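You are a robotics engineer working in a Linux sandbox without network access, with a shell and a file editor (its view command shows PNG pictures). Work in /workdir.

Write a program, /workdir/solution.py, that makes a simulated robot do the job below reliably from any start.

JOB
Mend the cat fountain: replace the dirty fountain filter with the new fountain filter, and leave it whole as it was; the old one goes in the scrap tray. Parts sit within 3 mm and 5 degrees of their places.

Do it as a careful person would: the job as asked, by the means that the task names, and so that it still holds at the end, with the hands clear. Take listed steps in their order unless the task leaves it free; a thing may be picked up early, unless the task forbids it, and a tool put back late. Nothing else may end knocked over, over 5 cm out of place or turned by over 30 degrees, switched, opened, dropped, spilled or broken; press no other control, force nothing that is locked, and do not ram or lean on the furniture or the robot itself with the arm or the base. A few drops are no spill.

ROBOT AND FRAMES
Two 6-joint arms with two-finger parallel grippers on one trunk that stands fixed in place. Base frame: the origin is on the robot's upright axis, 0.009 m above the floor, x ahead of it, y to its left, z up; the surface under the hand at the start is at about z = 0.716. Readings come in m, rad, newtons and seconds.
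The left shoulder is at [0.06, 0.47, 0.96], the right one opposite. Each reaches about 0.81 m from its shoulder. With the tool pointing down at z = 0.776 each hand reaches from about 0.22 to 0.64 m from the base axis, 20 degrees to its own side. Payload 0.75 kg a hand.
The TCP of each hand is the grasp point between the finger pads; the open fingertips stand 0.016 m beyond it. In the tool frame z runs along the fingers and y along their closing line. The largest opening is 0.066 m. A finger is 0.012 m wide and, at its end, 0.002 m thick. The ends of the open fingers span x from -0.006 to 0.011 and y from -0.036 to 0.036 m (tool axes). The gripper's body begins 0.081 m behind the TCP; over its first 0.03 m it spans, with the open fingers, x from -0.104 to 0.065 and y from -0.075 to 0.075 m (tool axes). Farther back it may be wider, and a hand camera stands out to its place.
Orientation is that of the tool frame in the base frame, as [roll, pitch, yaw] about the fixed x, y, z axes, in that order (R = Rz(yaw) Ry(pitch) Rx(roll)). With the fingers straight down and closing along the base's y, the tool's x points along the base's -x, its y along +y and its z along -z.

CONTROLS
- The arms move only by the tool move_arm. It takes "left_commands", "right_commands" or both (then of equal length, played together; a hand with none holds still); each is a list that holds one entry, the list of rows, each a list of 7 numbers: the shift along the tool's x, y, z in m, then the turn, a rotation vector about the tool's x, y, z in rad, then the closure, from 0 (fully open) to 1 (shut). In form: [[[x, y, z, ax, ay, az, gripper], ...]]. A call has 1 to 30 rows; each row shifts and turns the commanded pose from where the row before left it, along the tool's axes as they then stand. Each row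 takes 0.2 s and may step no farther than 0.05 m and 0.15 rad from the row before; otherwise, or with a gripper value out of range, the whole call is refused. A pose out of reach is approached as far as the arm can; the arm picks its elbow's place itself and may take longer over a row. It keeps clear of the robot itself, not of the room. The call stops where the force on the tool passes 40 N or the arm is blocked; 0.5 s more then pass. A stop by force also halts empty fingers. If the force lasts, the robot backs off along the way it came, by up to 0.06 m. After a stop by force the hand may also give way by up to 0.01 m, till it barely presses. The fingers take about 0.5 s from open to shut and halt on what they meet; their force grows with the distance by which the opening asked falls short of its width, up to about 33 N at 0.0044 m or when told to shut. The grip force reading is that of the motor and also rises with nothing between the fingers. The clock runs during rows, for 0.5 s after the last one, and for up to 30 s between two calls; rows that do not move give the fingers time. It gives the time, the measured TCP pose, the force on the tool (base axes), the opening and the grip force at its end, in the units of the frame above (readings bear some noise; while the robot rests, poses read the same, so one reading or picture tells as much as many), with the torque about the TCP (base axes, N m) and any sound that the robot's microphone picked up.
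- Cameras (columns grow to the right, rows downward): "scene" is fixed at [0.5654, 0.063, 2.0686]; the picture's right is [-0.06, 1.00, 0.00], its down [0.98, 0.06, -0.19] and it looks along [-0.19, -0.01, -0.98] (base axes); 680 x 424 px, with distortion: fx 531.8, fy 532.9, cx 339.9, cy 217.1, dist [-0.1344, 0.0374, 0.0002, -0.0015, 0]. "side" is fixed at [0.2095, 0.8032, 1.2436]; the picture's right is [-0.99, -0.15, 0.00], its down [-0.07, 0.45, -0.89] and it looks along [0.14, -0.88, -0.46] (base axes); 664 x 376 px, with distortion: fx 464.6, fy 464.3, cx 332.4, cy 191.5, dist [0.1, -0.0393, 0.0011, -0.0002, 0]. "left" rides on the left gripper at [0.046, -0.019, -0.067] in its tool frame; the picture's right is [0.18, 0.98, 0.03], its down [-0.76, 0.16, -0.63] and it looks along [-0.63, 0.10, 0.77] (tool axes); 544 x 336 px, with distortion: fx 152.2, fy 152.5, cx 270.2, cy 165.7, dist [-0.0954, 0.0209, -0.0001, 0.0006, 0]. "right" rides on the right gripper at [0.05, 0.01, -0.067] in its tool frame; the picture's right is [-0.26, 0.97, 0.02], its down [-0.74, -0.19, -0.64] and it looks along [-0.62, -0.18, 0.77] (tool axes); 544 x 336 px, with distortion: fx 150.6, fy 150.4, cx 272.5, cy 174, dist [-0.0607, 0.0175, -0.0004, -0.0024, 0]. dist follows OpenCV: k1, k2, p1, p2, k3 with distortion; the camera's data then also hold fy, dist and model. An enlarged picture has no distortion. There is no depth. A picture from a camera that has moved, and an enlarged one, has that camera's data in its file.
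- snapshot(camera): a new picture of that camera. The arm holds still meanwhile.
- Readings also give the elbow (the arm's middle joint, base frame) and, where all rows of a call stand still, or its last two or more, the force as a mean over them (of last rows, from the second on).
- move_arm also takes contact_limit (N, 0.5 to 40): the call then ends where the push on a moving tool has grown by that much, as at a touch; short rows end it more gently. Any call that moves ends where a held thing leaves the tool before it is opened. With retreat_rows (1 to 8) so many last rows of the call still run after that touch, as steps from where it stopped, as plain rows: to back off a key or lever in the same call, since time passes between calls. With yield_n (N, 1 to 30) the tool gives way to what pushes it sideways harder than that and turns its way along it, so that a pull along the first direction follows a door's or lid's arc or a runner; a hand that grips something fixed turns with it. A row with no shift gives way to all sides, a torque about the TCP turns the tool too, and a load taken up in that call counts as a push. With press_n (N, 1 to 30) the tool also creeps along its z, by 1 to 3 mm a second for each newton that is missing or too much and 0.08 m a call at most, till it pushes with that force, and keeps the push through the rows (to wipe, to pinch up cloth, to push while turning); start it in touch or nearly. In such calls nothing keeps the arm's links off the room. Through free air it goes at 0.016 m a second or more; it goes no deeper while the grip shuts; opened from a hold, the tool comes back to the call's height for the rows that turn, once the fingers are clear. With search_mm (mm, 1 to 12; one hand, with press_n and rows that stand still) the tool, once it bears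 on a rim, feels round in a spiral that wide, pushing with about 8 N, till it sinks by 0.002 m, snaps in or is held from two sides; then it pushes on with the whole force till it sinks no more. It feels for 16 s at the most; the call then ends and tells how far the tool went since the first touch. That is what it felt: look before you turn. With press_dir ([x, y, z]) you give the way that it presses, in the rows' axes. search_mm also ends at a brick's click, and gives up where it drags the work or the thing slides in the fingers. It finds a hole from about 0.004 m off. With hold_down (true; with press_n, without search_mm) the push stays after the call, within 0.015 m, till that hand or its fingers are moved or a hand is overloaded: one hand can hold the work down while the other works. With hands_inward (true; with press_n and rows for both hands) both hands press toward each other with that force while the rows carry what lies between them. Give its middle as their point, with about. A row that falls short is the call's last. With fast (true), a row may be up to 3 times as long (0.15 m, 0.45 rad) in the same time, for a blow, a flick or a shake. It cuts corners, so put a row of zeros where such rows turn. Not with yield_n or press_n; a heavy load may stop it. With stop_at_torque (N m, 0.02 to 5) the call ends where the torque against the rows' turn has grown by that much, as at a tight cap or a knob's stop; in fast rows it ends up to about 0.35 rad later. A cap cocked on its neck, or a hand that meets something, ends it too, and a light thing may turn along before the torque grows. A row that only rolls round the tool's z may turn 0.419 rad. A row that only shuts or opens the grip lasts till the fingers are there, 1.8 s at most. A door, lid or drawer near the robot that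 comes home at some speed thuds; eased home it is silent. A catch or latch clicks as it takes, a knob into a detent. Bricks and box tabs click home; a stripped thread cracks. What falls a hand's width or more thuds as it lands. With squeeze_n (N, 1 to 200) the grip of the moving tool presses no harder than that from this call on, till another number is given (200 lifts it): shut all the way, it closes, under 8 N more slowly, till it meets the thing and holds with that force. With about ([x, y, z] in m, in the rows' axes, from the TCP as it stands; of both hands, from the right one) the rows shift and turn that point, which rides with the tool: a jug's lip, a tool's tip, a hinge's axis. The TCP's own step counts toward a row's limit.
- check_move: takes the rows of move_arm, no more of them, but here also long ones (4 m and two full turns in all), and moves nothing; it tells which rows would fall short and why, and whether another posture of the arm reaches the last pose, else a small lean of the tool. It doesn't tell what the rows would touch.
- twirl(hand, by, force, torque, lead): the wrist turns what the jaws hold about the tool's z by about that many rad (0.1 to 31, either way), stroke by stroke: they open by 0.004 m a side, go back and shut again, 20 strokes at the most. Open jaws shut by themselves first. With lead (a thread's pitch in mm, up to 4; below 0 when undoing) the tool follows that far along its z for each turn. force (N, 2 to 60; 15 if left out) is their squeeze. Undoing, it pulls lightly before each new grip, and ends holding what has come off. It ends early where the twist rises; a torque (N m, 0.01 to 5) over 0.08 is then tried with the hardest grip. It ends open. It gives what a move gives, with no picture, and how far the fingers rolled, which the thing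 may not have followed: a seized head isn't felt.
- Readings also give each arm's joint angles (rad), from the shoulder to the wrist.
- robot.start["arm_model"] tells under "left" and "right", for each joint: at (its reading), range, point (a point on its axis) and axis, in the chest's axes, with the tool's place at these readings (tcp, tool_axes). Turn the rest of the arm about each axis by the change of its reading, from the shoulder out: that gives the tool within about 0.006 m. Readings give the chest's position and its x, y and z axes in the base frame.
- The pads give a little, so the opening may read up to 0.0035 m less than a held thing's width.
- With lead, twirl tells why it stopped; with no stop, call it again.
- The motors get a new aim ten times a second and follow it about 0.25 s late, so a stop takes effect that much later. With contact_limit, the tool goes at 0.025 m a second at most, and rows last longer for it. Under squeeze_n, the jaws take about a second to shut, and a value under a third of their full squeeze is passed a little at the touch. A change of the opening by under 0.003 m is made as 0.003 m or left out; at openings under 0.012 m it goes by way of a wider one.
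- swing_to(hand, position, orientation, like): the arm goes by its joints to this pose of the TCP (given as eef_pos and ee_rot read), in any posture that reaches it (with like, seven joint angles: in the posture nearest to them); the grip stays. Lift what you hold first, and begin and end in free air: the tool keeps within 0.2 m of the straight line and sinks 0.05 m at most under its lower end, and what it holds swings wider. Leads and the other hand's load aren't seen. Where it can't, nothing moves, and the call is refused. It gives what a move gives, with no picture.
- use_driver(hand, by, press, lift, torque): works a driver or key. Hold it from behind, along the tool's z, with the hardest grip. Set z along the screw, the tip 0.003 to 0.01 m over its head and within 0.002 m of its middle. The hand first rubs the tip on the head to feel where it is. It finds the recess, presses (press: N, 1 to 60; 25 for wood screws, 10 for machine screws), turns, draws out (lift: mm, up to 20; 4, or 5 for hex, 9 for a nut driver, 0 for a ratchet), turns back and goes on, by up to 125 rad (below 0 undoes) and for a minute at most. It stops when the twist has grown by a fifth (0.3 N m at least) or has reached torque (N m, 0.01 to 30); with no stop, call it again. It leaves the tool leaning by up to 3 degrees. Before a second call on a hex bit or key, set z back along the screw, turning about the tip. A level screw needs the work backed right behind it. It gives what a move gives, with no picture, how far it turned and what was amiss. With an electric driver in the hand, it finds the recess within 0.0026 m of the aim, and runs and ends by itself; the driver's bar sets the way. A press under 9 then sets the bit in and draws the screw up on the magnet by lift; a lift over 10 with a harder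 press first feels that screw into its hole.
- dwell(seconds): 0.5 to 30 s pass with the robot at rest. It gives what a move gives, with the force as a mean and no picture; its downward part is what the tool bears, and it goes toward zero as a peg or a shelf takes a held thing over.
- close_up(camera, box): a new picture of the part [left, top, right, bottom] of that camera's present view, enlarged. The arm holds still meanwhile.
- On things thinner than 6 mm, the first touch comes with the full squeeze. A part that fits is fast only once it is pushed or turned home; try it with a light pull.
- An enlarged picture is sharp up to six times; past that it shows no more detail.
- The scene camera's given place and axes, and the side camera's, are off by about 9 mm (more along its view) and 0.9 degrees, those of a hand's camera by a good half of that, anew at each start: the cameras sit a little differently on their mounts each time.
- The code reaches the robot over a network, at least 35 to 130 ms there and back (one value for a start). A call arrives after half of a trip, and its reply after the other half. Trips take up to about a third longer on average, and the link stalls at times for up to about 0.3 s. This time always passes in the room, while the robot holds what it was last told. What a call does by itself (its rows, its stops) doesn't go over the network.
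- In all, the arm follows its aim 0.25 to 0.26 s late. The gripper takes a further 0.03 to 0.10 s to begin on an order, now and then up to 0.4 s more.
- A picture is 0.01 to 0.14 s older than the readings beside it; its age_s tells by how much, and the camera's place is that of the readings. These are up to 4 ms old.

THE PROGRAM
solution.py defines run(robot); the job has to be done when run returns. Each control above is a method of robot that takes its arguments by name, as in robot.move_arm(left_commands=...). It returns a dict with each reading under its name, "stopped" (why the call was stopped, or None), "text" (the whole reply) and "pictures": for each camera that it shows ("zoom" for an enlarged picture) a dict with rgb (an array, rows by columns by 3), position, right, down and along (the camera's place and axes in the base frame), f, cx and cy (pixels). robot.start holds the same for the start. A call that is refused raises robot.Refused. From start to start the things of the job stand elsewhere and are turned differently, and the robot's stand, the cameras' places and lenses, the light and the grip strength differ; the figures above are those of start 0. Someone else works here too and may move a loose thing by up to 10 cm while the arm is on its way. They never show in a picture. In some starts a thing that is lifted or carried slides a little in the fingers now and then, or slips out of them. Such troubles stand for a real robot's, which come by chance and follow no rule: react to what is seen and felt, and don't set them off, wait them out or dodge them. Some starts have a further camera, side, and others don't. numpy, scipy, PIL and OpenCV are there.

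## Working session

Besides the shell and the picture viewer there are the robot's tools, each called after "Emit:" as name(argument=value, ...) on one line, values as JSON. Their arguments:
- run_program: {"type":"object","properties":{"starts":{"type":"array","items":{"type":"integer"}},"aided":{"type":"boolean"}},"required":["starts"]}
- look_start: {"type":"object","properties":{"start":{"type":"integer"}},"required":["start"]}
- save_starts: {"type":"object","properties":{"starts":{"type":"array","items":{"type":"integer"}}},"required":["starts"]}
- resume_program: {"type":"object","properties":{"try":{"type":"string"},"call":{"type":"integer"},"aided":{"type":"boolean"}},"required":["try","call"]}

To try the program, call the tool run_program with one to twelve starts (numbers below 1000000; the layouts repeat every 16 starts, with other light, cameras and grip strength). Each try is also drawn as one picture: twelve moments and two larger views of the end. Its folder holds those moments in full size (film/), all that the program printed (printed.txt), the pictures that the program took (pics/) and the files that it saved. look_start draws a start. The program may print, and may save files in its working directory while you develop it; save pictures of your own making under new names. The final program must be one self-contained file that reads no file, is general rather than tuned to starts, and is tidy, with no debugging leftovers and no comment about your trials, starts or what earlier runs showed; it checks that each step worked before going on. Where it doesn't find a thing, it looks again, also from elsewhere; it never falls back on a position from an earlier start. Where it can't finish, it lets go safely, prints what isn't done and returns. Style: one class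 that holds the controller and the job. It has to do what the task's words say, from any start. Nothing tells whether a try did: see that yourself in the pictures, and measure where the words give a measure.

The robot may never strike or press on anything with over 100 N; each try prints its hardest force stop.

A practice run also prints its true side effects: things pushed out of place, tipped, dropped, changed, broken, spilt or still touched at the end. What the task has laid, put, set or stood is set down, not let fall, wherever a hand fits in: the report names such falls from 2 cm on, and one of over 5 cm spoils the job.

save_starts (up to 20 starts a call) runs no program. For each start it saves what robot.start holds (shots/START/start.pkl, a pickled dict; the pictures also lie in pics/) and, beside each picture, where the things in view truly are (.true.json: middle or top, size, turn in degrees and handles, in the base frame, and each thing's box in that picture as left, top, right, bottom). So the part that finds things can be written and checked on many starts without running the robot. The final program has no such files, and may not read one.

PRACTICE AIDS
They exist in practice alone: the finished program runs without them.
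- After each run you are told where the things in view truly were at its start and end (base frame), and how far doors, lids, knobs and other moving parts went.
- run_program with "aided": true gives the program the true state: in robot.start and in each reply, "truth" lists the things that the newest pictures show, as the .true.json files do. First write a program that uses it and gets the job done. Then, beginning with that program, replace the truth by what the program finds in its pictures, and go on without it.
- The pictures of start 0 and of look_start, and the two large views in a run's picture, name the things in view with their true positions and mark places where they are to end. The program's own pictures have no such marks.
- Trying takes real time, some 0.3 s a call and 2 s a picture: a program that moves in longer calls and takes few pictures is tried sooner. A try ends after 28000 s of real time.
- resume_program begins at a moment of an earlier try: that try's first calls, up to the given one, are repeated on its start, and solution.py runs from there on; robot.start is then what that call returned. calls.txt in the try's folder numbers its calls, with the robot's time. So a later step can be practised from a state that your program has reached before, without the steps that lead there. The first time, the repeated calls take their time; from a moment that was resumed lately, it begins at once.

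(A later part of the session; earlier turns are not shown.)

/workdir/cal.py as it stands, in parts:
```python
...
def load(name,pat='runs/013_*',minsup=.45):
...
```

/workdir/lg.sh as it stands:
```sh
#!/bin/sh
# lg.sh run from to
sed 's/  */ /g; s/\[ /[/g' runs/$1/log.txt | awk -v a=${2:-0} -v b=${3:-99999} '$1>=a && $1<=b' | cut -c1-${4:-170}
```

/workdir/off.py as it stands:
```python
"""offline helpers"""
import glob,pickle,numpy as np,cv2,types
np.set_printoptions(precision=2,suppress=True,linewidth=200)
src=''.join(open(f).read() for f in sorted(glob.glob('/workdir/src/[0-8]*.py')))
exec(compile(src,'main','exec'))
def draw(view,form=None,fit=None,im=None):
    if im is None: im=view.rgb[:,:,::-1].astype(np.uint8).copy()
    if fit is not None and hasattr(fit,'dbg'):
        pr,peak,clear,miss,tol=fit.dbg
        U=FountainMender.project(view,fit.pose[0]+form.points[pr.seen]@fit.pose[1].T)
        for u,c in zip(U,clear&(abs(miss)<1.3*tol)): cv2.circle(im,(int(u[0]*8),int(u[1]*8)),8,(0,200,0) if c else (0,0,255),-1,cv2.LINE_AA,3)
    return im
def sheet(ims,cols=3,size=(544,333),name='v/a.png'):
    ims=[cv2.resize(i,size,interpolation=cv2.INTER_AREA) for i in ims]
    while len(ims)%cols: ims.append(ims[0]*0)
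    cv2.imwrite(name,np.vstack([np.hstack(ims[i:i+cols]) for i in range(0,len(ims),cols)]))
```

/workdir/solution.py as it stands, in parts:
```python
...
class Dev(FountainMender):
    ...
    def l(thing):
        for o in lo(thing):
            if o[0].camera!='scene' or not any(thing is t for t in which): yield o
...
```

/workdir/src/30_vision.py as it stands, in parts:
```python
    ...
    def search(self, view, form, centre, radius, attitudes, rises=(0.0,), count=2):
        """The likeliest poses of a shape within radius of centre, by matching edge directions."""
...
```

```bash
cd /workdir && python - <<'E'
import pickle,sys
sys.path.insert(0,'.')
import solution
from solution import *
raw,arms=pickle.load(open('runs/031_start116/raw.pkl','rb'))
for n,qa,q,r in raw:
    if 470<r['time']<497:
        print(n,r['time'],r['right_eef_pos'],r['right_contact_force'],[l for l in r['text'].split('\n') if not l.startswith(('right','chest','left','time'))])
E
grep -n -E "^ *[0-9]+" runs/031_start116/calls.txt | awk '{print}' | grep -E " 4[789][0-9]\.[0-9]" | head -50; cat runs/031_start116/printed.txt | head -30
```

```text
right 470.8 [0.4286, -0.0144, 0.8788] [-5.0, -5.8, 2.0] []
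right 472.2 [0.4282, -0.0141, 0.877] [-0.4, 0.0, 4.5] []
right 473.2 [0.4288, -0.0138, 0.8746] [2.6, 1.2, 5.9] []
right 474.1 [0.4278, -0.0143, 0.8712] [3.0, 1.9, 6.2] []
right 475.1 [0.4278, -0.0142, 0.8702] [2.5, 2.3, 5.7] []
right 476.3 [0.4268, -0.0148, 0.8789] [0.3, 0.2, -8.9] []
right 477.3 [0.433, -0.0199, 0.8849] [-0.1, 1.0, -8.9] []
right 478.7 [0.4285, -0.0139, 0.8796] [1.1, 0.9, 5.1] []
right 479.9 [0.4291, -0.014, 0.8773] [3.2, 2.4, 6.2] []
right 480.9 [0.4286, -0.0143, 0.8739] [2.5, 3.2, 5.3] []
right 481.8 [0.4277, -0.0144, 0.8717] [2.4, 2.6, 6.5] []
right 482.8 [0.4279, -0.0141, 0.8689] [2.4, 1.3, 5.9] []
right 483.8 [0.428, -0.0142, 0.8657] [-1.9, -1.3, 3.8] []
right 484.7 [0.4278, -0.0139, 0.8639] [4.0, 3.4, 6.1] []
right 485.7 [0.4281, -0.0135, 0.8637] [6.9, 5.1, 11.9] []
right 487.1 [0.4274, -0.0143, 0.8636] [11.2, 13.6, 9.2] []
right 488.5 [0.4269, -0.0152, 0.8635] [1.8, 3.8, 11.1] []
right 489.8 [0.4267, -0.0155, 0.8634] [0.1, 2.8, 18.1] []
left 492.6 [0.4263, -0.0158, 0.8628] [10.1, 8.9, 3.1] ['stops so far: 1, the hardest at 40 N']
left 493.6 [0.4264, -0.0158, 0.8628] [9.0, 9.7, 2.5] ['stops so far: 1, the hardest at 40 N']
right 495.8 [0.4264, -0.0163, 0.8625] [-8.5, -7.9, -1.5] ['stops so far: 1, the hardest at 40 N']
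right 496.9 [0.4278, -0.0154, 0.8973] [0.7, 0.0, -8.5] ['stops so far: 1, the hardest at 40 N']
398:398 470.8 s move_arm
399:399 470.9 s close_up
400:400 472.2 s move_arm
401:401 473.2 s move_arm
402:402 474.1 s move_arm
403:403 475.1 s move_arm
404:404 476.3 s move_arm
405:405 477.3 s move_arm
406:406 478.7 s move_arm
407:407 478.8 s close_up
408:408 479.9 s move_arm
409:409 480.9 s move_arm
410:410 481.8 s move_arm
411:411 482.8 s move_arm
412:412 483.8 s move_arm
413:413 484.7 s move_arm
414:414 485.7 s move_arm
415:415 487.1 s move_arm
416:416 488.5 s move_arm
417:417 489.8 s move_arm
418:418 491.6 s move_arm
419:419 492.6 s move_arm
420:420 493.6 s move_arm
421:421 494.4 s swing_to
422:422 495.8 s move_arm
423:423 496.9 s move_arm
blind for ['fountain', 'scrap tray', 'new filter']
Mishap: stopped in row 4 (right hand): the force on the tool passed its limit at 40 N (the readings are from after the stop); the commanded pose is now the measured one.
Mishap: the right hand does not get to its place.
Mishap: the right hand does not get to its place.
Mishap: the right hand does not get to its place.
Mishap: the right hand does not get to its place.
Mishap: stopped in row 5 (right hand): the force on the tool passed its limit at 40 N (the readings are from after the stop); the commanded pose is now the measured one.
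Mishap: stopped in row 3 (right hand): the force on the tool passed its limit at 40 N (the readings are from after the stop); the commanded pose is now the measured one.
Mishap: stopped in row 3 (right hand): the force on the tool passed its limit at 40 N (the readings are from after the stop); the commanded pose is now the measured one.
Mishap: stopped in row 2 (right hand): the force on the tool passed its limit at 40 N (the readings are from after the stop); the commanded pose is now the measured one.
Mishap: stopped in row 2 (right hand): the force on the tool passed its limit at 40 N (the readings are from after the stop); the commanded pose is now the measured one.
Mishap: stopped in row 2 (right hand): the force on the tool passed its limit at 40 N (the readings are from after the stop); the commanded pose is now the measured one.
Mishap: stopped in row 2 (right hand): the force on the tool passed its limit at 40 N (the readings are from after the stop); the commanded pose is now the measured one.
Mishap: stopped in row 2 (right hand): the force on the tool passed its limit at 40 N (the readings are from after the stop); the commanded pose is now the measured one.
Mishap: stopped in row 3 (right hand): the force on the tool passed its limit at 40 N (the readings are from after the stop); the commanded pose is now the measured one.
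Mishap: stopped in row 9 (right hand): the force on the tool passed its limit at 40 N (the readings are from after the stop); the commanded pose is now the measured one.
Mishap: stopped in row 6 (right hand): the force on the tool passed its limit at 63 N (the readings are from after the stop); the commanded pose is now the measured one.
Not done: put the spout back, take the hands away.
```

```bash
cd /workdir && python - <<'E'
import pickle,sys,glob,re
sys.path.insert(0,'.')
import solution
from solution import *
for d in sorted(glob.glob('runs/0[23][0-9]_*')):
    if d[5:8] not in('024','029','030','031'): continue
    try: raw,arms=pickle.load(open(d+'/raw.pkl','rb'))
    except Exception as e: print(d,e); continue
    for i,(n,qa,q,r) in enumerate(raw):
        if 'snap' in r['text']:
            print(d,n,'z',[round(1e3*(x[3][n+'_eef_pos'][2]-r[n+'_eef_pos'][2]),1) for x in raw[i-5:i+2]],'Fz',[x[3][n+'_contact_force'][2] for x in raw[i-5:i+2]],[l for l in r['text'].split('\n') if 'heard' in l])
E
for r in runs/029_* runs/030_* runs/024_*; do grep HEIGHT $r/log.txt | tail -1; done
```

```text
runs/024_start0 left z [7.6, 4.1, 2.1, 0.9, 0.8, 0.0, 0.0] Fz [4.8, 6.2, 5.9, 8.3, 10.4, 9.6, 4.8] ['heard: snap']
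runs/024_start1 right z [6.2, 2.7, 1.2, 1.0, 0.7, 0.0, 0.1] Fz [5.4, 5.2, 7.2, 9.9, 13.7, 20.6, 3.6] ['heard: snap']
runs/024_start10 right z [1.3, 1.1, 1.1, 1.1, 0.9, 0.0, -0.1] Fz [5.1, 6.8, 9.8, 8.3, 17.0, 22.3, 7.4] ['heard: snap']
runs/024_start12 left z [10.0, 6.3, 3.4, 1.5, 1.4, 0.0, 0.1] Fz [7.0, 5.5, 6.2, 8.4, 10.8, 16.7, 4.5] ['heard: snap']
runs/024_start2 left z [1.4, 1.4, 1.1, 1.0, 0.6, 0.0, 0.0] Fz [5.0, 7.2, 14.5, 16.0, 23.3, 24.6, 7.9] ['heard: snap']
runs/024_start28 right z [4.3, 1.3, 1.1, 0.9, 0.8, 0.0, 0.0] Fz [6.3, 7.1, 11.1, 18.0, 16.9, 17.7, 2.8] ['heard: snap']
runs/024_start6 left z [9.5, 3.4, 1.3, 1.1, 0.8, 0.0, 0.1] Fz [8.6, 6.1, 8.8, 10.3, 15.7, 21.0, 4.2] ['heard: snap']
runs/024_start7 right z [9.8, 6.4, 2.6, 1.2, 0.9, 0.0, 0.0] Fz [6.4, 6.7, 5.4, 7.6, 10.2, 9.3, 7.4] ['heard: snap']
runs/029_start100 right z [1.4, 1.3, 1.2, 1.2, 1.0, 0.0, 0.1] Fz [8.9, 12.8, 10.3, 15.6, 17.9, 25.5, 12.0] ['heard: snap']
runs/029_start101 left z [2.7, 1.4, 1.0, 0.8, 0.7, 0.0, 0.0] Fz [6.0, 8.4, 9.1, 11.9, 17.6, 19.9, 7.9] ['heard: snap']
runs/029_start102 left z [4.9, 2.2, 1.4, 1.2, 0.9, 0.0, 0.1] Fz [5.6, 6.2, 9.2, 14.2, 15.1, 19.3, 0.4] ['heard: snap']
runs/029_start103 right z [6.5, 2.7, 1.1, 1.1, 0.9, 0.0, -0.2] Fz [4.8, 4.7, 9.6, 12.5, 12.6, 12.6, 7.2] ['heard: snap']
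runs/029_start104 right z [5.7, 2.8, 1.6, 1.4, 0.8, 0.0, 0.1] Fz [5.5, 5.5, 6.5, 9.8, 11.2, 15.6, 3.4] ['heard: snap']
runs/029_start105 right z [3.7, 1.7, 1.5, 1.2, 1.2, 0.0, 0.0] Fz [5.1, 7.0, 6.3, 14.2, 15.7, 22.8, 7.6] ['heard: snap']
runs/029_start106 right z [1.0, 0.8, 0.6, 0.5, 0.5, 0.0, -0.1] Fz [6.2, 12.0, 14.8, 14.3, 16.4, 24.0, 7.6] ['heard: snap']
runs/029_start107 right z [4.3, 1.3, 1.1, 1.0, 0.9, 0.0, -0.1] Fz [5.9, 5.1, 10.0, 13.1, 12.5, 16.6, 2.9] ['heard: snap']
runs/030_start108 right z [5.5, 2.1, 1.2, 1.1, 1.0, 0.0, 0.0] Fz [5.5, 6.3, 8.4, 12.8, 16.5, 20.1, 5.4] ['heard: snap']
runs/030_start109 left z [5.0, 2.1, 1.0, 0.9, 0.7, 0.0, -0.1] Fz [4.1, 5.0, 7.9, 10.5, 11.6, 15.2, 7.6] ['heard: snap']
runs/030_start110 right z [6.7, 3.5, 1.3, 1.2, 0.7, 0.0, 0.0] Fz [4.9, 5.5, 5.2, 9.9, 11.0, 17.2, 6.7] ['heard: snap']
runs/030_start111 left z [5.1, 2.1, 1.2, 1.1, 1.0, 0.0, 0.0] Fz [4.1, 4.9, 6.5, 11.3, 13.8, 17.8, 7.3] ['heard: snap']
runs/030_start112 left z [6.4, 2.5, 1.1, 0.9, 0.8, 0.0, -0.3] Fz [5.7, 5.9, 7.9, 10.5, 9.7, 12.0, 12.3] ['heard: snap']
runs/030_start113 right z [1.4, 1.2, 0.8, 0.7, 0.6, 0.0, 0.0] Fz [6.4, 11.4, 15.9, 15.1, 17.0, 16.5, 6.4] ['heard: snap']
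runs/030_start114 left z [5.8, 2.1, 1.4, 1.1, 1.0, 0.0, 0.1] Fz [4.3, 5.0, 6.1, 10.9, 12.2, 16.8, 6.3] ['heard: snap']
runs/030_start115 right z [2.3, 1.3, 1.1, 1.0, 0.9, 0.0, 0.0] Fz [4.4, 6.7, 10.0, 12.8, 15.7, 23.2, 7.0] ['heard: snap']
runs/031_start121 right z [5.6, 2.2, 1.2, 1.0, 1.0, 0.0, -0.1] Fz [5.9, 5.4, 6.4, 11.7, 9.6, 13.9, 11.7] ['heard: snap']
runs/031_start126 right z [10.5, 4.3, 2.2, 1.3, 1.1, 0.0, 0.1] Fz [9.2, 5.5, 6.4, 10.1, 12.5, 13.0, 6.4] ['heard: snap']
runs/031_start129 right z [3.8, 1.0, 0.6, 0.5, 0.6, 0.0, -0.3] Fz [6.2, 5.7, 12.9, 15.6, 11.7, 14.4, 11.6] ['heard: snap']
453.1 HEIGHT [0.1 1.1 0.7]
465.2 HEIGHT [0.3 0.  0.8]
379.7 HEIGHT [-0.1 -0.5  0.3]
404.5 HEIGHT [-0.2  0.9  0.6]
480.8 HEIGHT [ 0.8  1.  -0. ]
397.7 HEIGHT [0.2 0.8 0.9]
426.6 HEIGHT [1.4 1.2 0.1]
382.0 HEIGHT [0.5 1.3 0.3]
479.8 HEIGHT [0.8 1.  0.8]
545.7 HEIGHT [ 0.4 -1.7  0.5]
336.8 HEIGHT [0.4 0.1 0.7]
428.3 HEIGHT [0.3 0.2 0.9]
461.4 HEIGHT [ 0.  -0.8  0.5]
592.1 HEIGHT [0.6 0.5 0.3]
419.3 HEIGHT [-0.1  0.1  0.5]
423.0 HEIGHT [0.5 0.5 0.7]
634.4 HEIGHT [-0.   0.5  3.3]
471.5 HEIGHT [ 1.  -0.4  0.6]
437.8 HEIGHT [0.4 0.5 0.7]
450.7 HEIGHT [0.5 0.5 0.8]
491.3 HEIGHT [-0.5  0.6  1. ]
419.5 HEIGHT [0.7 1.1 0.3]
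450.1 HEIGHT [0.8 0.7 0.9]
441.4 HEIGHT [0.1 0.8 0.6]
```

```bash
cd /workdir && for r in runs/029_* runs/030_* runs/024_* runs/031_*; do sed 's/  */ /g; s/\[ /[/g' $r/log.txt | grep "heard: pop" | sed 's/.*err/err/' ; done; cat > solution_r.py <<'E'
def run(robot):
    print(robot.start['text'])
E
cp solution.py /tmp/sol_dev.py; cp solution_r.py solution.py; rm solution_r.py
```

```text
err [1.2 1.2 3.5] 0.4 F [11.2 6. -10.4] w 52.8 [0. 0. 7.] heard: pop
err [3.3 -10.1 25.7] 3.5 F [-0.7 0.1 -6.2] w 53.1 [0. 0. 10.] heard: pop
err [-0.4 -0.3 2.5] 0.3 F [-2.2 2.4 -9.2] w 52.7 [0. 0. 4.] heard: pop
err [0.7 0.5 3.9] 0.5 F [4. -1. -10.8] w 52.8 [0. 0. 7.] heard: pop
err [0.2 0.8 3.1] 0.3 F [-7. -8.3 -11.2] w 53.6 [0. 0. 4.] heard: pop
err [0.4 1.1 4.4] 0.6 F [-4.6 -5.3 -12.6] w 52.6 [0. 0. 7.] heard: pop
err [0. 1.4 8.3] 0.7 F [-4.1 -8.7 -13.4] w 53.5 [0. 0. 10.] heard: pop
err [0. 1.6 2.5] 0.6 F [-4.9 -5.3 -12.5] w 53.2 [0. 0. 7.] heard: pop
err [0. 0.6 6.2] 0.2 F [0.6 -0.4 -10. ] w 53.4 [0. 0. 7.] heard: pop
err [0.1 -0.5 2.5] 0.2 F [8.3 -5.5 -8.7] w 52.8 [0. 0. 4.] heard: pop
err [0.7 0.5 2.4] 0.3 F [-0.2 -1.3 -11.8] w 53.1 [0. 0. 7.] heard: pop
err [0.5 -0.6 2.5] 0.4 F [-4.8 5.9 -11.3] w 52.8 [0. 0. 4.] heard: pop
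err [0.9 -1.7 3.3] 0.6 F [2.6 -2.2 -10.9] w 52.8 [0. 0. 7.] heard: pop
err [7. 6.6 18. ] 2.9 F [0. -0.1 -7.4] w 52.8 [0. 0. 13.] heard: pop
err [0.2 -1. 4.1] 0.7 F [1.4 0.4 -10.9] w 53.1 [0. 0. 7.] heard: pop
err [0.9 1.6 5.2] 0.8 F [3.4 1.4 -8.6] w 52.8 [0. 0. 7.] heard: pop
err [1.2 -2.3 6.1] 1.0 F [-2.3 3.8 -11.8] w 52.9 [0. 0. 10.] heard: pop
err [0.6 1.1 4.2] 0.4 F [-9.6 -7.8 -13.3] w 53.2 [0. 0. 7.] heard: pop
err [-0.2 0.8 4.3] 0.4 F [-4.1 -6.2 -12.6] w 53.4 [0. 0. 7.] heard: pop
err [0.1 -0.2 3.9] 0.5 F [0. 1.3 -10.6] w 52.8 [0. 0. 4.] heard: pop
err [-0.1 -2.9 9. ] 1.4 F [-7.5 8. -13.4] w 53.1 [0. 0. 10.] heard: pop
err [-0.2 0.8 4.9] 0.2 F [-0.9 -4.5 -10.7] w 53.0 [0. 0. 7.] heard: pop
err [0. -0.5 6.1] 0.9 F [-1.4 4.3 -11. ] w 52.9 [0. 0. 7.] heard: pop
err [0.3 0.6 3.3] 0.3 F [-5.7 -7.2 -12.5] w 53.0 [0. 0. 7.] heard: pop
err [0.7 1.1 2.8] 0.3 F [-10.6 -11.2 -10. ] w 52.9 [0. 0. 4.] heard: pop
err [0.3 1. 2.5] 0.2 F [-11.6 -12.3 -11.5] w 52.6 [0. 0. 4.] heard: pop
err [0.5 0.8 2.3] 0.2 F [-5.9 -4.3 -11. ] w 53.0 [0. 0. 4.] heard: pop
err [1.5 1. 3.4] 0.7 F [-11.5 -8.6 -13.3] w 53.3 [0. 0. 7.] heard: pop
```

Emit:
resume_program(try="031_start116", call=418)

```text
start 116: the program ran to its end; ended at 492 s after 0 calls; force stops 1, the hardest at 40 N; side effects: cf spout is still touched; picture: runs/032_start116/film.png
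truly, at the start (base frame, m): cat fountain basin middle [0.424, -0.008, 0.788], turned -78.0 degrees; new fountain filter middle [0.289, 0.197, 0.748], turned 36.0 degrees; fountain cover middle [0.424, -0.008, 0.817], turned -78.0 degrees; flower spout middle [0.424, -0.008, 0.846], turned -78.0 degrees; scrap top [0.508, -0.181, 0.738], turned -87.0 degrees; scrap tray middle [0.508, -0.181, 0.749], turned -87.0 degrees
truly, at the end (base frame, m): cat fountain basin middle [0.423, -0.009, 0.788], turned -78.0 degrees; new fountain filter middle [0.423, -0.01, 0.788], turned 41.0 degrees; fountain cover middle [0.423, -0.01, 0.817], turned -78.0 degrees; flower spout middle [0.423, -0.009, 0.846], turned -78.0 degrees; dirty fountain filter middle [0.501, -0.176, 0.752], turned -94.0 degrees; scrap top [0.508, -0.181, 0.738], turned -87.0 degrees; scrap tray middle [0.508, -0.181, 0.749], turned -87.0 degrees; leaflet middle [0.629, 0.187, 0.83], turned -91.0 degrees; nose cone middle [0.425, 0.52, 0.744], turned -106.0 degrees; three-vaned rotor middle [0.45, 0.655, 0.75], turned -64.0 degrees
time: 491.6
left_eef_pos: [0.2704, 0.5223, 1.0802]
left_ee_rot: [3.124, -0.012, 1.95]
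left_contact_force: [1.2, 0.6, 2.3]
left_torque: [-0.03, 0.39, 0.03]
left_gripper_width: 0.0661
left_grasp_force: 0.0
left_joint angles: [-0.23, -0.478, 0.0, 1.96, -0.014, 1.644, -1.424]
left_elbow: [-0.0229, 0.451, 1.254]
right_eef_pos: [0.4262, -0.0157, 0.8626]
right_ee_rot: [-3.108, -0.463, 1.6]
right_contact_force: [10.3, 8.2, 3.1]
right_torque: [-0.4, 0.36, 0.18]
right_gripper_width: 0.0526
right_grasp_force: 32.8
right_joint angles: [0.771, 0.721, 0.0, 1.206, 0.443, 0.963, 2.093]
right_elbow: [0.234, -0.301, 1.1461]
right joints allow a turn about the tool's z of: [0.873, -5.061]
chest position: [0.0, 0.0, 0.9602]
chest axes: [[1.0, 0.0, 0.0], [0.0, 1.0, 0.0], [0.0, 0.0, 1.0]]
heard: snap
stops so far: 1, the hardest at 40 N
stopped in row 4 (right hand): the force on the tool passed its limit at 40 N (the readings are from after the stop); the commanded pose is now the measured one
```

```bash
cd /workdir && ./lg.sh 031_start129 | grep -n -E "PLAN|MISHAP|FIND" | head -40; t=$(grep MISHAP runs/031_start129/log.txt | head -1 | cut -d' ' -f1); ./lg.sh 031_start129 $(python -c "print($t-18)") $t; cat show.py | head -40
```

```text
13:28.6 FIND fountain views 8 9 0.76 [426.1 -164.1 750.3] tilt 0 False 
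22:49.0 FIND scrap tray views 10 20 1.00 [358.9 -332.3 750.3] tilt 0 False 
29:61.3 FIND new filter views 21 27 0.98 [468.6 13.4 750.3] tilt 0 False 
32:66.9 PLAN flower spout right cost 5.7 [24. 89.9 111.3] [260. -105. 750.3]
36:76.7 PLAN flower spout right cost 5.8 [24. 90.7 111.3] [265. -95. 734.]
75:145.1 PLAN cover right cost 9.6 [24. 70.7 85. ] [305. 55. 734.]
98:177.9 PLAN dirty filter right cost 3.7 [24. 120.7 126.6] [366.4 -316.5 738. ]
127:220.0 PLAN new filter right cost 6.8 [32. 30.2 0.7] [434.4 -148.5 771.4]
146:246.4 MISHAP the right hand does not get to its place
152:257.8 FIND cover views 66 67 0.95 [303.2 54.3 734. ] tilt 0 False 
153:257.8 FIND fountain views 68 69 0.70 [432.9 -149.9 734. ] tilt 0 False 
162:277.8 FIND scrap tray views 70 81 1.00 [356.5 -330.1 734. ] tilt 0 False 
165:282.1 FIND flower spout views 82 83 1.00 [264. -94.3 734. ] tilt 0 False 
166:282.1 FIND dirty filter views 84 85 0.99 [354.4 -326.8 734. ] tilt 0 False 
171:295.0 FIND new filter views 86 93 0.98 [475.1 9.5 734. ] tilt 0 False 
174:302.1 PLAN new filter right cost 9.7 [24. 19.1 -19.4] [432.9 -149.9 774. ]
175:302.1 PLAN new filter right cost 9.7 [24. 19.1 -19.4] [432.9 -149.9 774. ]
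229:377.8 PLAN cover right cost 4.9 [24. 85.1 70.9] [435.6 -151.6 802.8]
263:433.6 PLAN flower spout right cost 5.2 [24. 111.5 89.3] [435.6 -150.3 830.4]
233.3 fix r [0.6 0.6 0.2] 0.8s 
233.3 travel r err [0.4 -0.8 -0.8] q [0.9 0.3 1.8 -0.6 0.8 -1.9] 
233.3 see 59 EMPTY 0.80/0.82 EMPTY 0.80/0.83 EMPTY 0.80/0.83 d [0.5 1.4 2.7] skew [0. 1.1]
236.9 fix r [-0.3 0.1 -0.4] 0.8s 
236.9 travel r err [-1.7 -0.3 -5.3] q [0.9 0.8 1. -0.3 0.9 -2.6] 
236.9 see 60 FILTER 0.99/0.94 FILTER 0.99/0.94 FILTER 0.99/0.94 d [-11.8 -22.7 0.4] skew [0.5 1.5]
240.0 mv r by [-10.1 -22.3 -112.3] err [1. 2.1 2.5] 0.2 F [2. 5.6 4.8] w 65.9 
240.0 see 61 FILTER 0.99/0.94 FILTER 0.99/0.94 FILTER 0.99/0.94 d [-2.6 1.1 -0.1] skew [0.4 1.3]
241.6 mv r by [-3.6 -1.1 -32.5] err [3.3 9.7 23.2] 3.4 F [-1.1 4. 16.9] w 65.5 
241.6 see 62 FILTER 0.99/0.90 FILTER 0.99/0.90 d [0.3 -0.2 -0.2] skew [0.6 1.3]
243.2 mv r by [-3. -9.9 -23.5] err [2.1 9.7 22.7] 3.9 F [1.1 5.3 15.5] w 65.1 
243.2 see 63 FILTER 0.99/0.90 FILTER 0.99/0.90 d [-0. 0.2 -0.1] skew [0.6 1.3]
244.8 mv r by [-2.1 -9.5 -22.7] err [3.2 9.4 22.9] 2.7 F [-8.9 -7.2 18.3] w 65.5 
244.8 see 64 FILTER 1.00/0.90 FILTER 1.00/0.90 d [-0.1 0.1 -0.1] skew [0.6 1.4]
246.4 mv r by [-3.2 -9.3 -23. ] err [3.5 9.5 23. ] 2.6 F [-0.6 7.2 20.5] w 65.1 
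246.4 see 65 FILTER 0.99/0.90 FILTER 0.99/0.90 d [0.1 -0.1 0. ] skew [0.6 1.3]
246.4 MISHAP the right hand does not get to its place
import sys
from off import *
V=pickle.load(open(sys.argv[1]+'/views.pkl','rb'))
sel=eval('np.r_['+sys.argv[2]+']') if len(sys.argv)>2 else range(len(V))
cols=int(sys.argv[3]) if len(sys.argv)>3 else 4; w=int(sys.argv[4]) if len(sys.argv)>4 else 400
ims=[]
for i in sel:
    if i>=len(V): continue
    v=V[i]; im=draw(v)
    if len(sys.argv)<=5:
        for f in v.fits: draw(v,f.form,f.r,im)
    cv2.putText(im,f'{v.n} {v.camera} {v.tag} '+' '.join('%.2f'%f.r.support for f in v.fits),(4,18),0,.6,(0,255,255),2); ims.append(im)
sheet(ims,cols,(w,int(w*.612)))
```

```bash
cd /workdir && for r in runs/029_* runs/030_* runs/024_* runs/031_*; do sed 's/  */ /g; s/\[ /[/g' $r/log.txt | grep -A1 -E "jaws . w (2|3|4|5[23])[0-9]?\.[0-9] 3" | grep " mv " | sed 's/.*by/by/; s/F.*//' | awk '{printf "%s/%s ", $4,$8}'; echo; done
```

```text
0.]/0.2] 79.1]/-7. 103.6]/-4.2] 145.9]/-0.3] 146.9]/0.2] 8.]/-3.9] 8.]/-4.6] 136.7]/-0.3] 
0.]/0. 64.2]/-4. 104.3]/-4.4] 135.]/-0.9] 136.]/-3.9] 133.6]/1.3] 
0.]/2.5] 65.3]/-2. 97.5]/-0.6] 136.4]/-1.2] 136.9]/-1.8] 134.]/-0.2] 
0.]/0. 59.8]/-4.3] 95.2]/-3.9] 136.4]/-1.2] 139.9]/-2.9] 133.5]/0.2] 
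0.]/3.1] 71.]/-4.8] 137.5]/-2.8] 144.]/-4.5] 
0.]/0. 62.1]/-5.8] 98.2]/-0.4] 134.5]/1.8] 138.]/-1.7] 132.6]/-0.6] 

0.]/-0.1] 60.3]/-8.8] 93.5]/-2.3] 133.7]/0.1] 136.9]/0.5] 132.]/0.2] 
0.]/0. 61.7]/-5.3] 95.2]/0.5] 136.5]/-0.8] 135.2]/-2.9] 131.6]/0.8] 
0.]/2.5] 54.3]/-5.8] 84.7]/-4.2] 127.7]/-0.9] 132.5]/-0.9] 125.8]/-1.9] 8.]/-4.8] 8.]/-4.2] 130.2]/-0.8] 
0.]/0.2] 64.3]/-3.3] 95.4]/-1. 134.3]/2.9] 135.2]/-0.3] 134.1]/2.5] 

0.]/0. 61.1]/-6.7] 90.9]/2.1] 131.4]/1.5] 132.4]/-3.1] 8.]/-1.7] 8.]/-2. 131.]/-0.7] 
0.]/0.1] 63.6]/-4.5] 87.4]/-7.6] 95.7]/0.2] 133.7]/-2.3] 137.1]/-2.8] 137.8]/-2.4] 133.]/1.4] 
0.]/0. 65.3]/-4.9] 96.2]/-4.6] 135.9]/2. 136.4]/-2.1] 134.2]/-2.8] 
0.]/0. 69.9]/-9.3] 95.1]/1.8] 138.4]/-0.5] 137.5]/-3.8] 132.2]/-1.2] 
0.]/0. 61.1]/-4.1] 91.2]/-0.2] 132.7]/-0.8] 132.7]/-2.7] 8.]/-4.1] 8.]/-3.2] 131.5]/2.1] 
0.]/0.1] 63.1]/1. 63.8]/-2.1] 95.1]/-2.8] 135.6]/-3.2] 132.7]/-3.1] 133.1]/-0.1] 
0.]/0. 64.1]/-8.5] 102.8]/-1.3] 139.6]/1.1] 136.1]/-2.7] 135.]/-2. 
0.]/3.9] 64.9]/-4.2] 99.8]/-1.4] 138.1]/-0.1] 137.4]/-1. 8.]/-2.8] 8.]/-1.3] 8.]/-2.1] 135.5]/1.6] 
0.]/0.2] 65.4]/-6.3] 94.9]/-1.8] 136.]/-0.7] 135.3]/-3. 8.]/-7.6] 8.]/-3.6] 134.2]/-2.6] 
0.]/-0.1] 61.7]/-8.1] 95.6]/-0.4] 136.]/1.1] 8.]/-3.8] 132.1]/-0.8] 
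0.]/0.1] 65.]/-2.8] 98.1]/0.4] 136.1]/-2.3] 137.7]/-3.6] 8.]/-1.3] 8.]/-3. 8.]/-2.2] 133.5]/-1.4] 

0.]/2.8] 52.9]/-9.4] 87.2]/1.6] 130.2]/-3.1] 122.5]/0.3] 119.6]/0.6] 22.6]/-19.8] 
0.]/2.5] 63.6]/-5.2] 96.9]/-3.6] 133.5]/-2.2] 140.1]/-1.6] 8.]/-3.7] 132.2]/0.4] 
0.]/2.3] 63.4]/-1.7] 94.9]/-1. 133.6]/0.6] 134.2]/-3.3] 133.5]/-0.4] 
0.]/0.1] 63.7]/-3.4] 96.3]/-3.9] 133.5]/-1.5] 133.3]/-4.6] 133.2]/2.1] 
```

```bash
cd /workdir && cp /tmp/sol_dev.py solution.py && python show.py runs/031_start129 60:66 3 520 raw && ls runs/031_start129/film
```

```text
00_0s.png
01_26s.png
02_53s.png
03_74s.png
04_100s.png
05_130s.png
06_181s.png
07_230s.png
08_274s.png
09_319s.png
10_441s.png
11_498s.png
```

View /workdir/runs/031_start129/film.png

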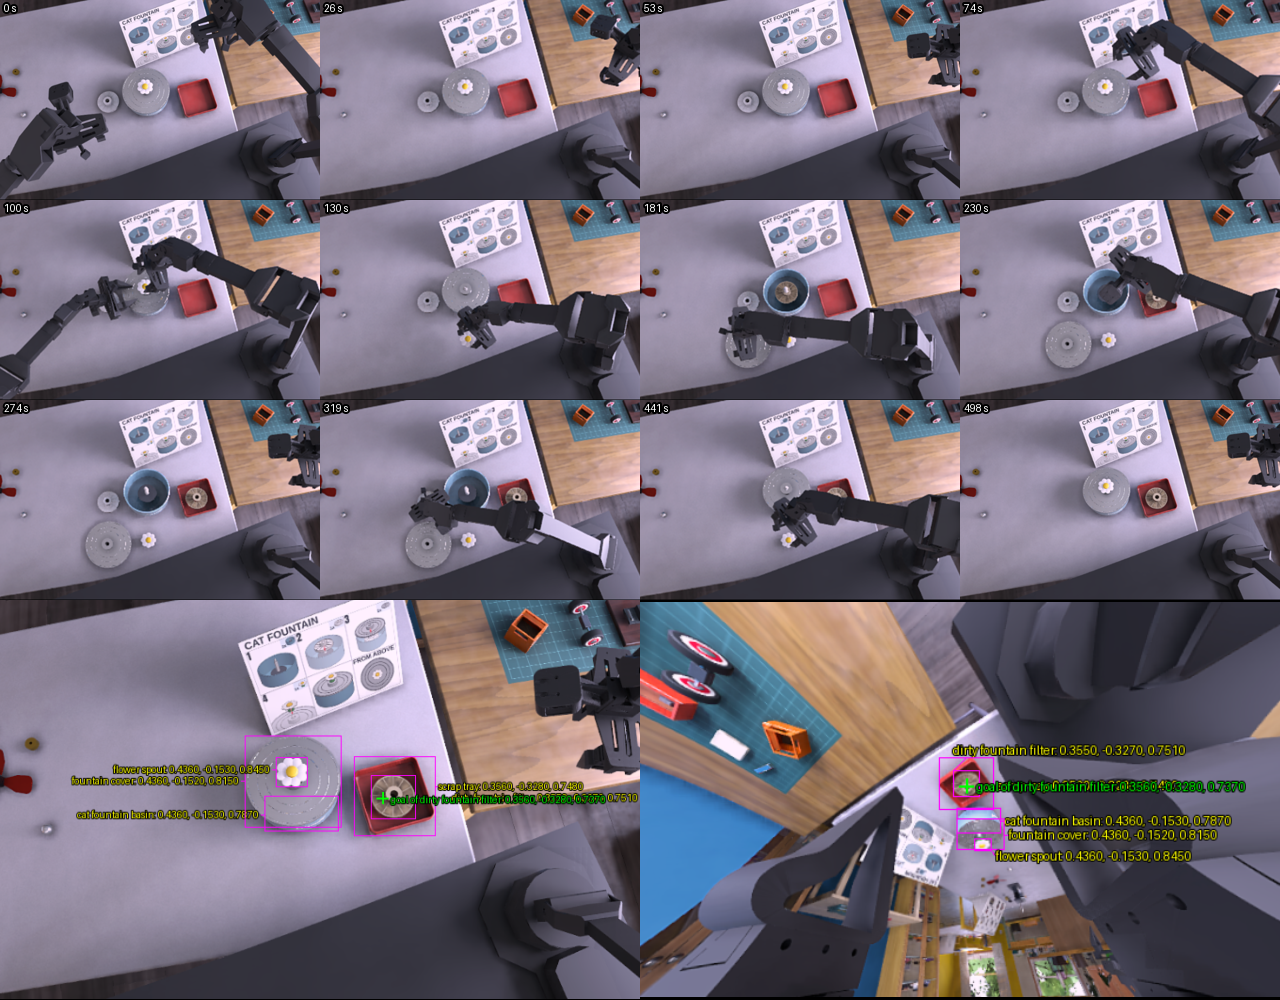

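```bash
cd /workdir && python - <<'E'
import glob,re,numpy as np
for d in sorted(glob.glob('runs/0[23][0-9]_*')):
    if d[5:8] not in('024','029','030','031'): continue
    L=open(d+'/log.txt').read().split('\n'); o=[]
    for a,b in zip(L,L[1:]):
        if ' travel ' in a and ' see ' in b:
            v=np.array(re.search(r' d \[([^\]]*)\]',b).group(1).split(),float); o.append('%s%.0f'%(b.split()[3][0],np.hypot(*v[:2])))
    print(d[5:],' '.join(o))
E
```

```text
024_start0 W13 W1 W5 C5 T4 F3 E1 F6 E1 F4 F4 C3 F4 C3 C2 C1 C4 S4
024_start1 W9 W1 W7 C1 C3 C1 T5 F1 E4 F3 E5 F10 E4 F7 F9 C2 C0 S2
024_start10 W15 W6 W13 C7 T13 F9 E17 F4 F5 C2 C6 S3
024_start12 W8 W1 W2 C0 T7 F2 E4 F7 F3 C1 C2 C2 C2 C0 S4
024_start2 W5 W1 W8 C1 T5 F4 E1 F3 F0 C1 C1 C1 C1 S3
024_start28 W7 W0 W12 C2 T0 F5 E3 F4 F2 C2 C1 C3 S1
024_start6 W20 W1 W14 C1 T1 F5 E6 F4 F3 C1 C2 C2 C2 C1 S3
024_start7 W23 W1 W5 C13 T2 F15 E7 F4 F4 C6 C15 S2 C1 S1
029_start100 W9 W0 W20 C9 T10 F10 E7 F12 F2 C6 C3 C2 C7 S6
029_start101 W4 W0 W11 C1 T6 F5 E5 F1 F2 C2 C0 S7
029_start102 W13 W0 W15 C1 T2 F4 E5 F0 F3 C0 C1 S2
029_start103 W4 W0 W6 C8 T3 F11 E9 F4 F1 C5 C9 S2
029_start104 W10 W1 W6 C11 T6 F14 E12 F4 F9 C1 F14 C13 F7 C4 C6 S3
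029_start105 W11 W0 W7 C2 T5 F7 E8 F2 F1 C2 C2 S4
029_start106 W14 W1 W16 C8 T7 F6 E6 F9 F2 C1 C8 S3
029_start107 W23 W2 W13 C2 T4 F2 E1 F6 F1 C1 C2 S2
030_start108 W4 W1 W12 C2 T5 F2 E1 F3 F3 C2 F4 C8 C3 S3
030_start109 W14 W1 W14 C7 T5 F10 T6 F5 E3 F2 F8 C7 F9 C7 C2 C0 C7 S5
030_start110 W8 W1 W9 C1 T2 F1 E1 F2 F3 C0 C0 S1
030_start111 W10 W1 W13 C7 T17 F17 E12 F3 F7 C0 C2 C1 C1 C7 S3
030_start112 W21 W2 W6 C5 T4 F3 E0 F7 F5 C2 C2 C2 C4 S0
030_start113 W16 W1 W6 C4 C14 T4 F19 E4 F4 F10 C1 F7 C21 C10 S3
030_start114 W8 W0 W6 C1 T4 F3 E1 F5 F1 C1 C1 S2
030_start115 W13 W1 W15 C4 T2 F7 E4 F4 F3 C4 C4 S2
031_start116 W23 W7 W22 C2 T32 F2 E8 F9 F8 C5 C3 S4 S35
031_start121 W5 W0 W9 C6 T24 F8 E7 F7 F2 C1 C0 C6 S1
031_start126 W31 W2 W9 C0 T30 F1 E1 F36 F2 C0 C1 S1
031_start129 W17 W1 W7 C1 T19 F0 E1 F26 E3 F11 F2 C2 C0 S2
```

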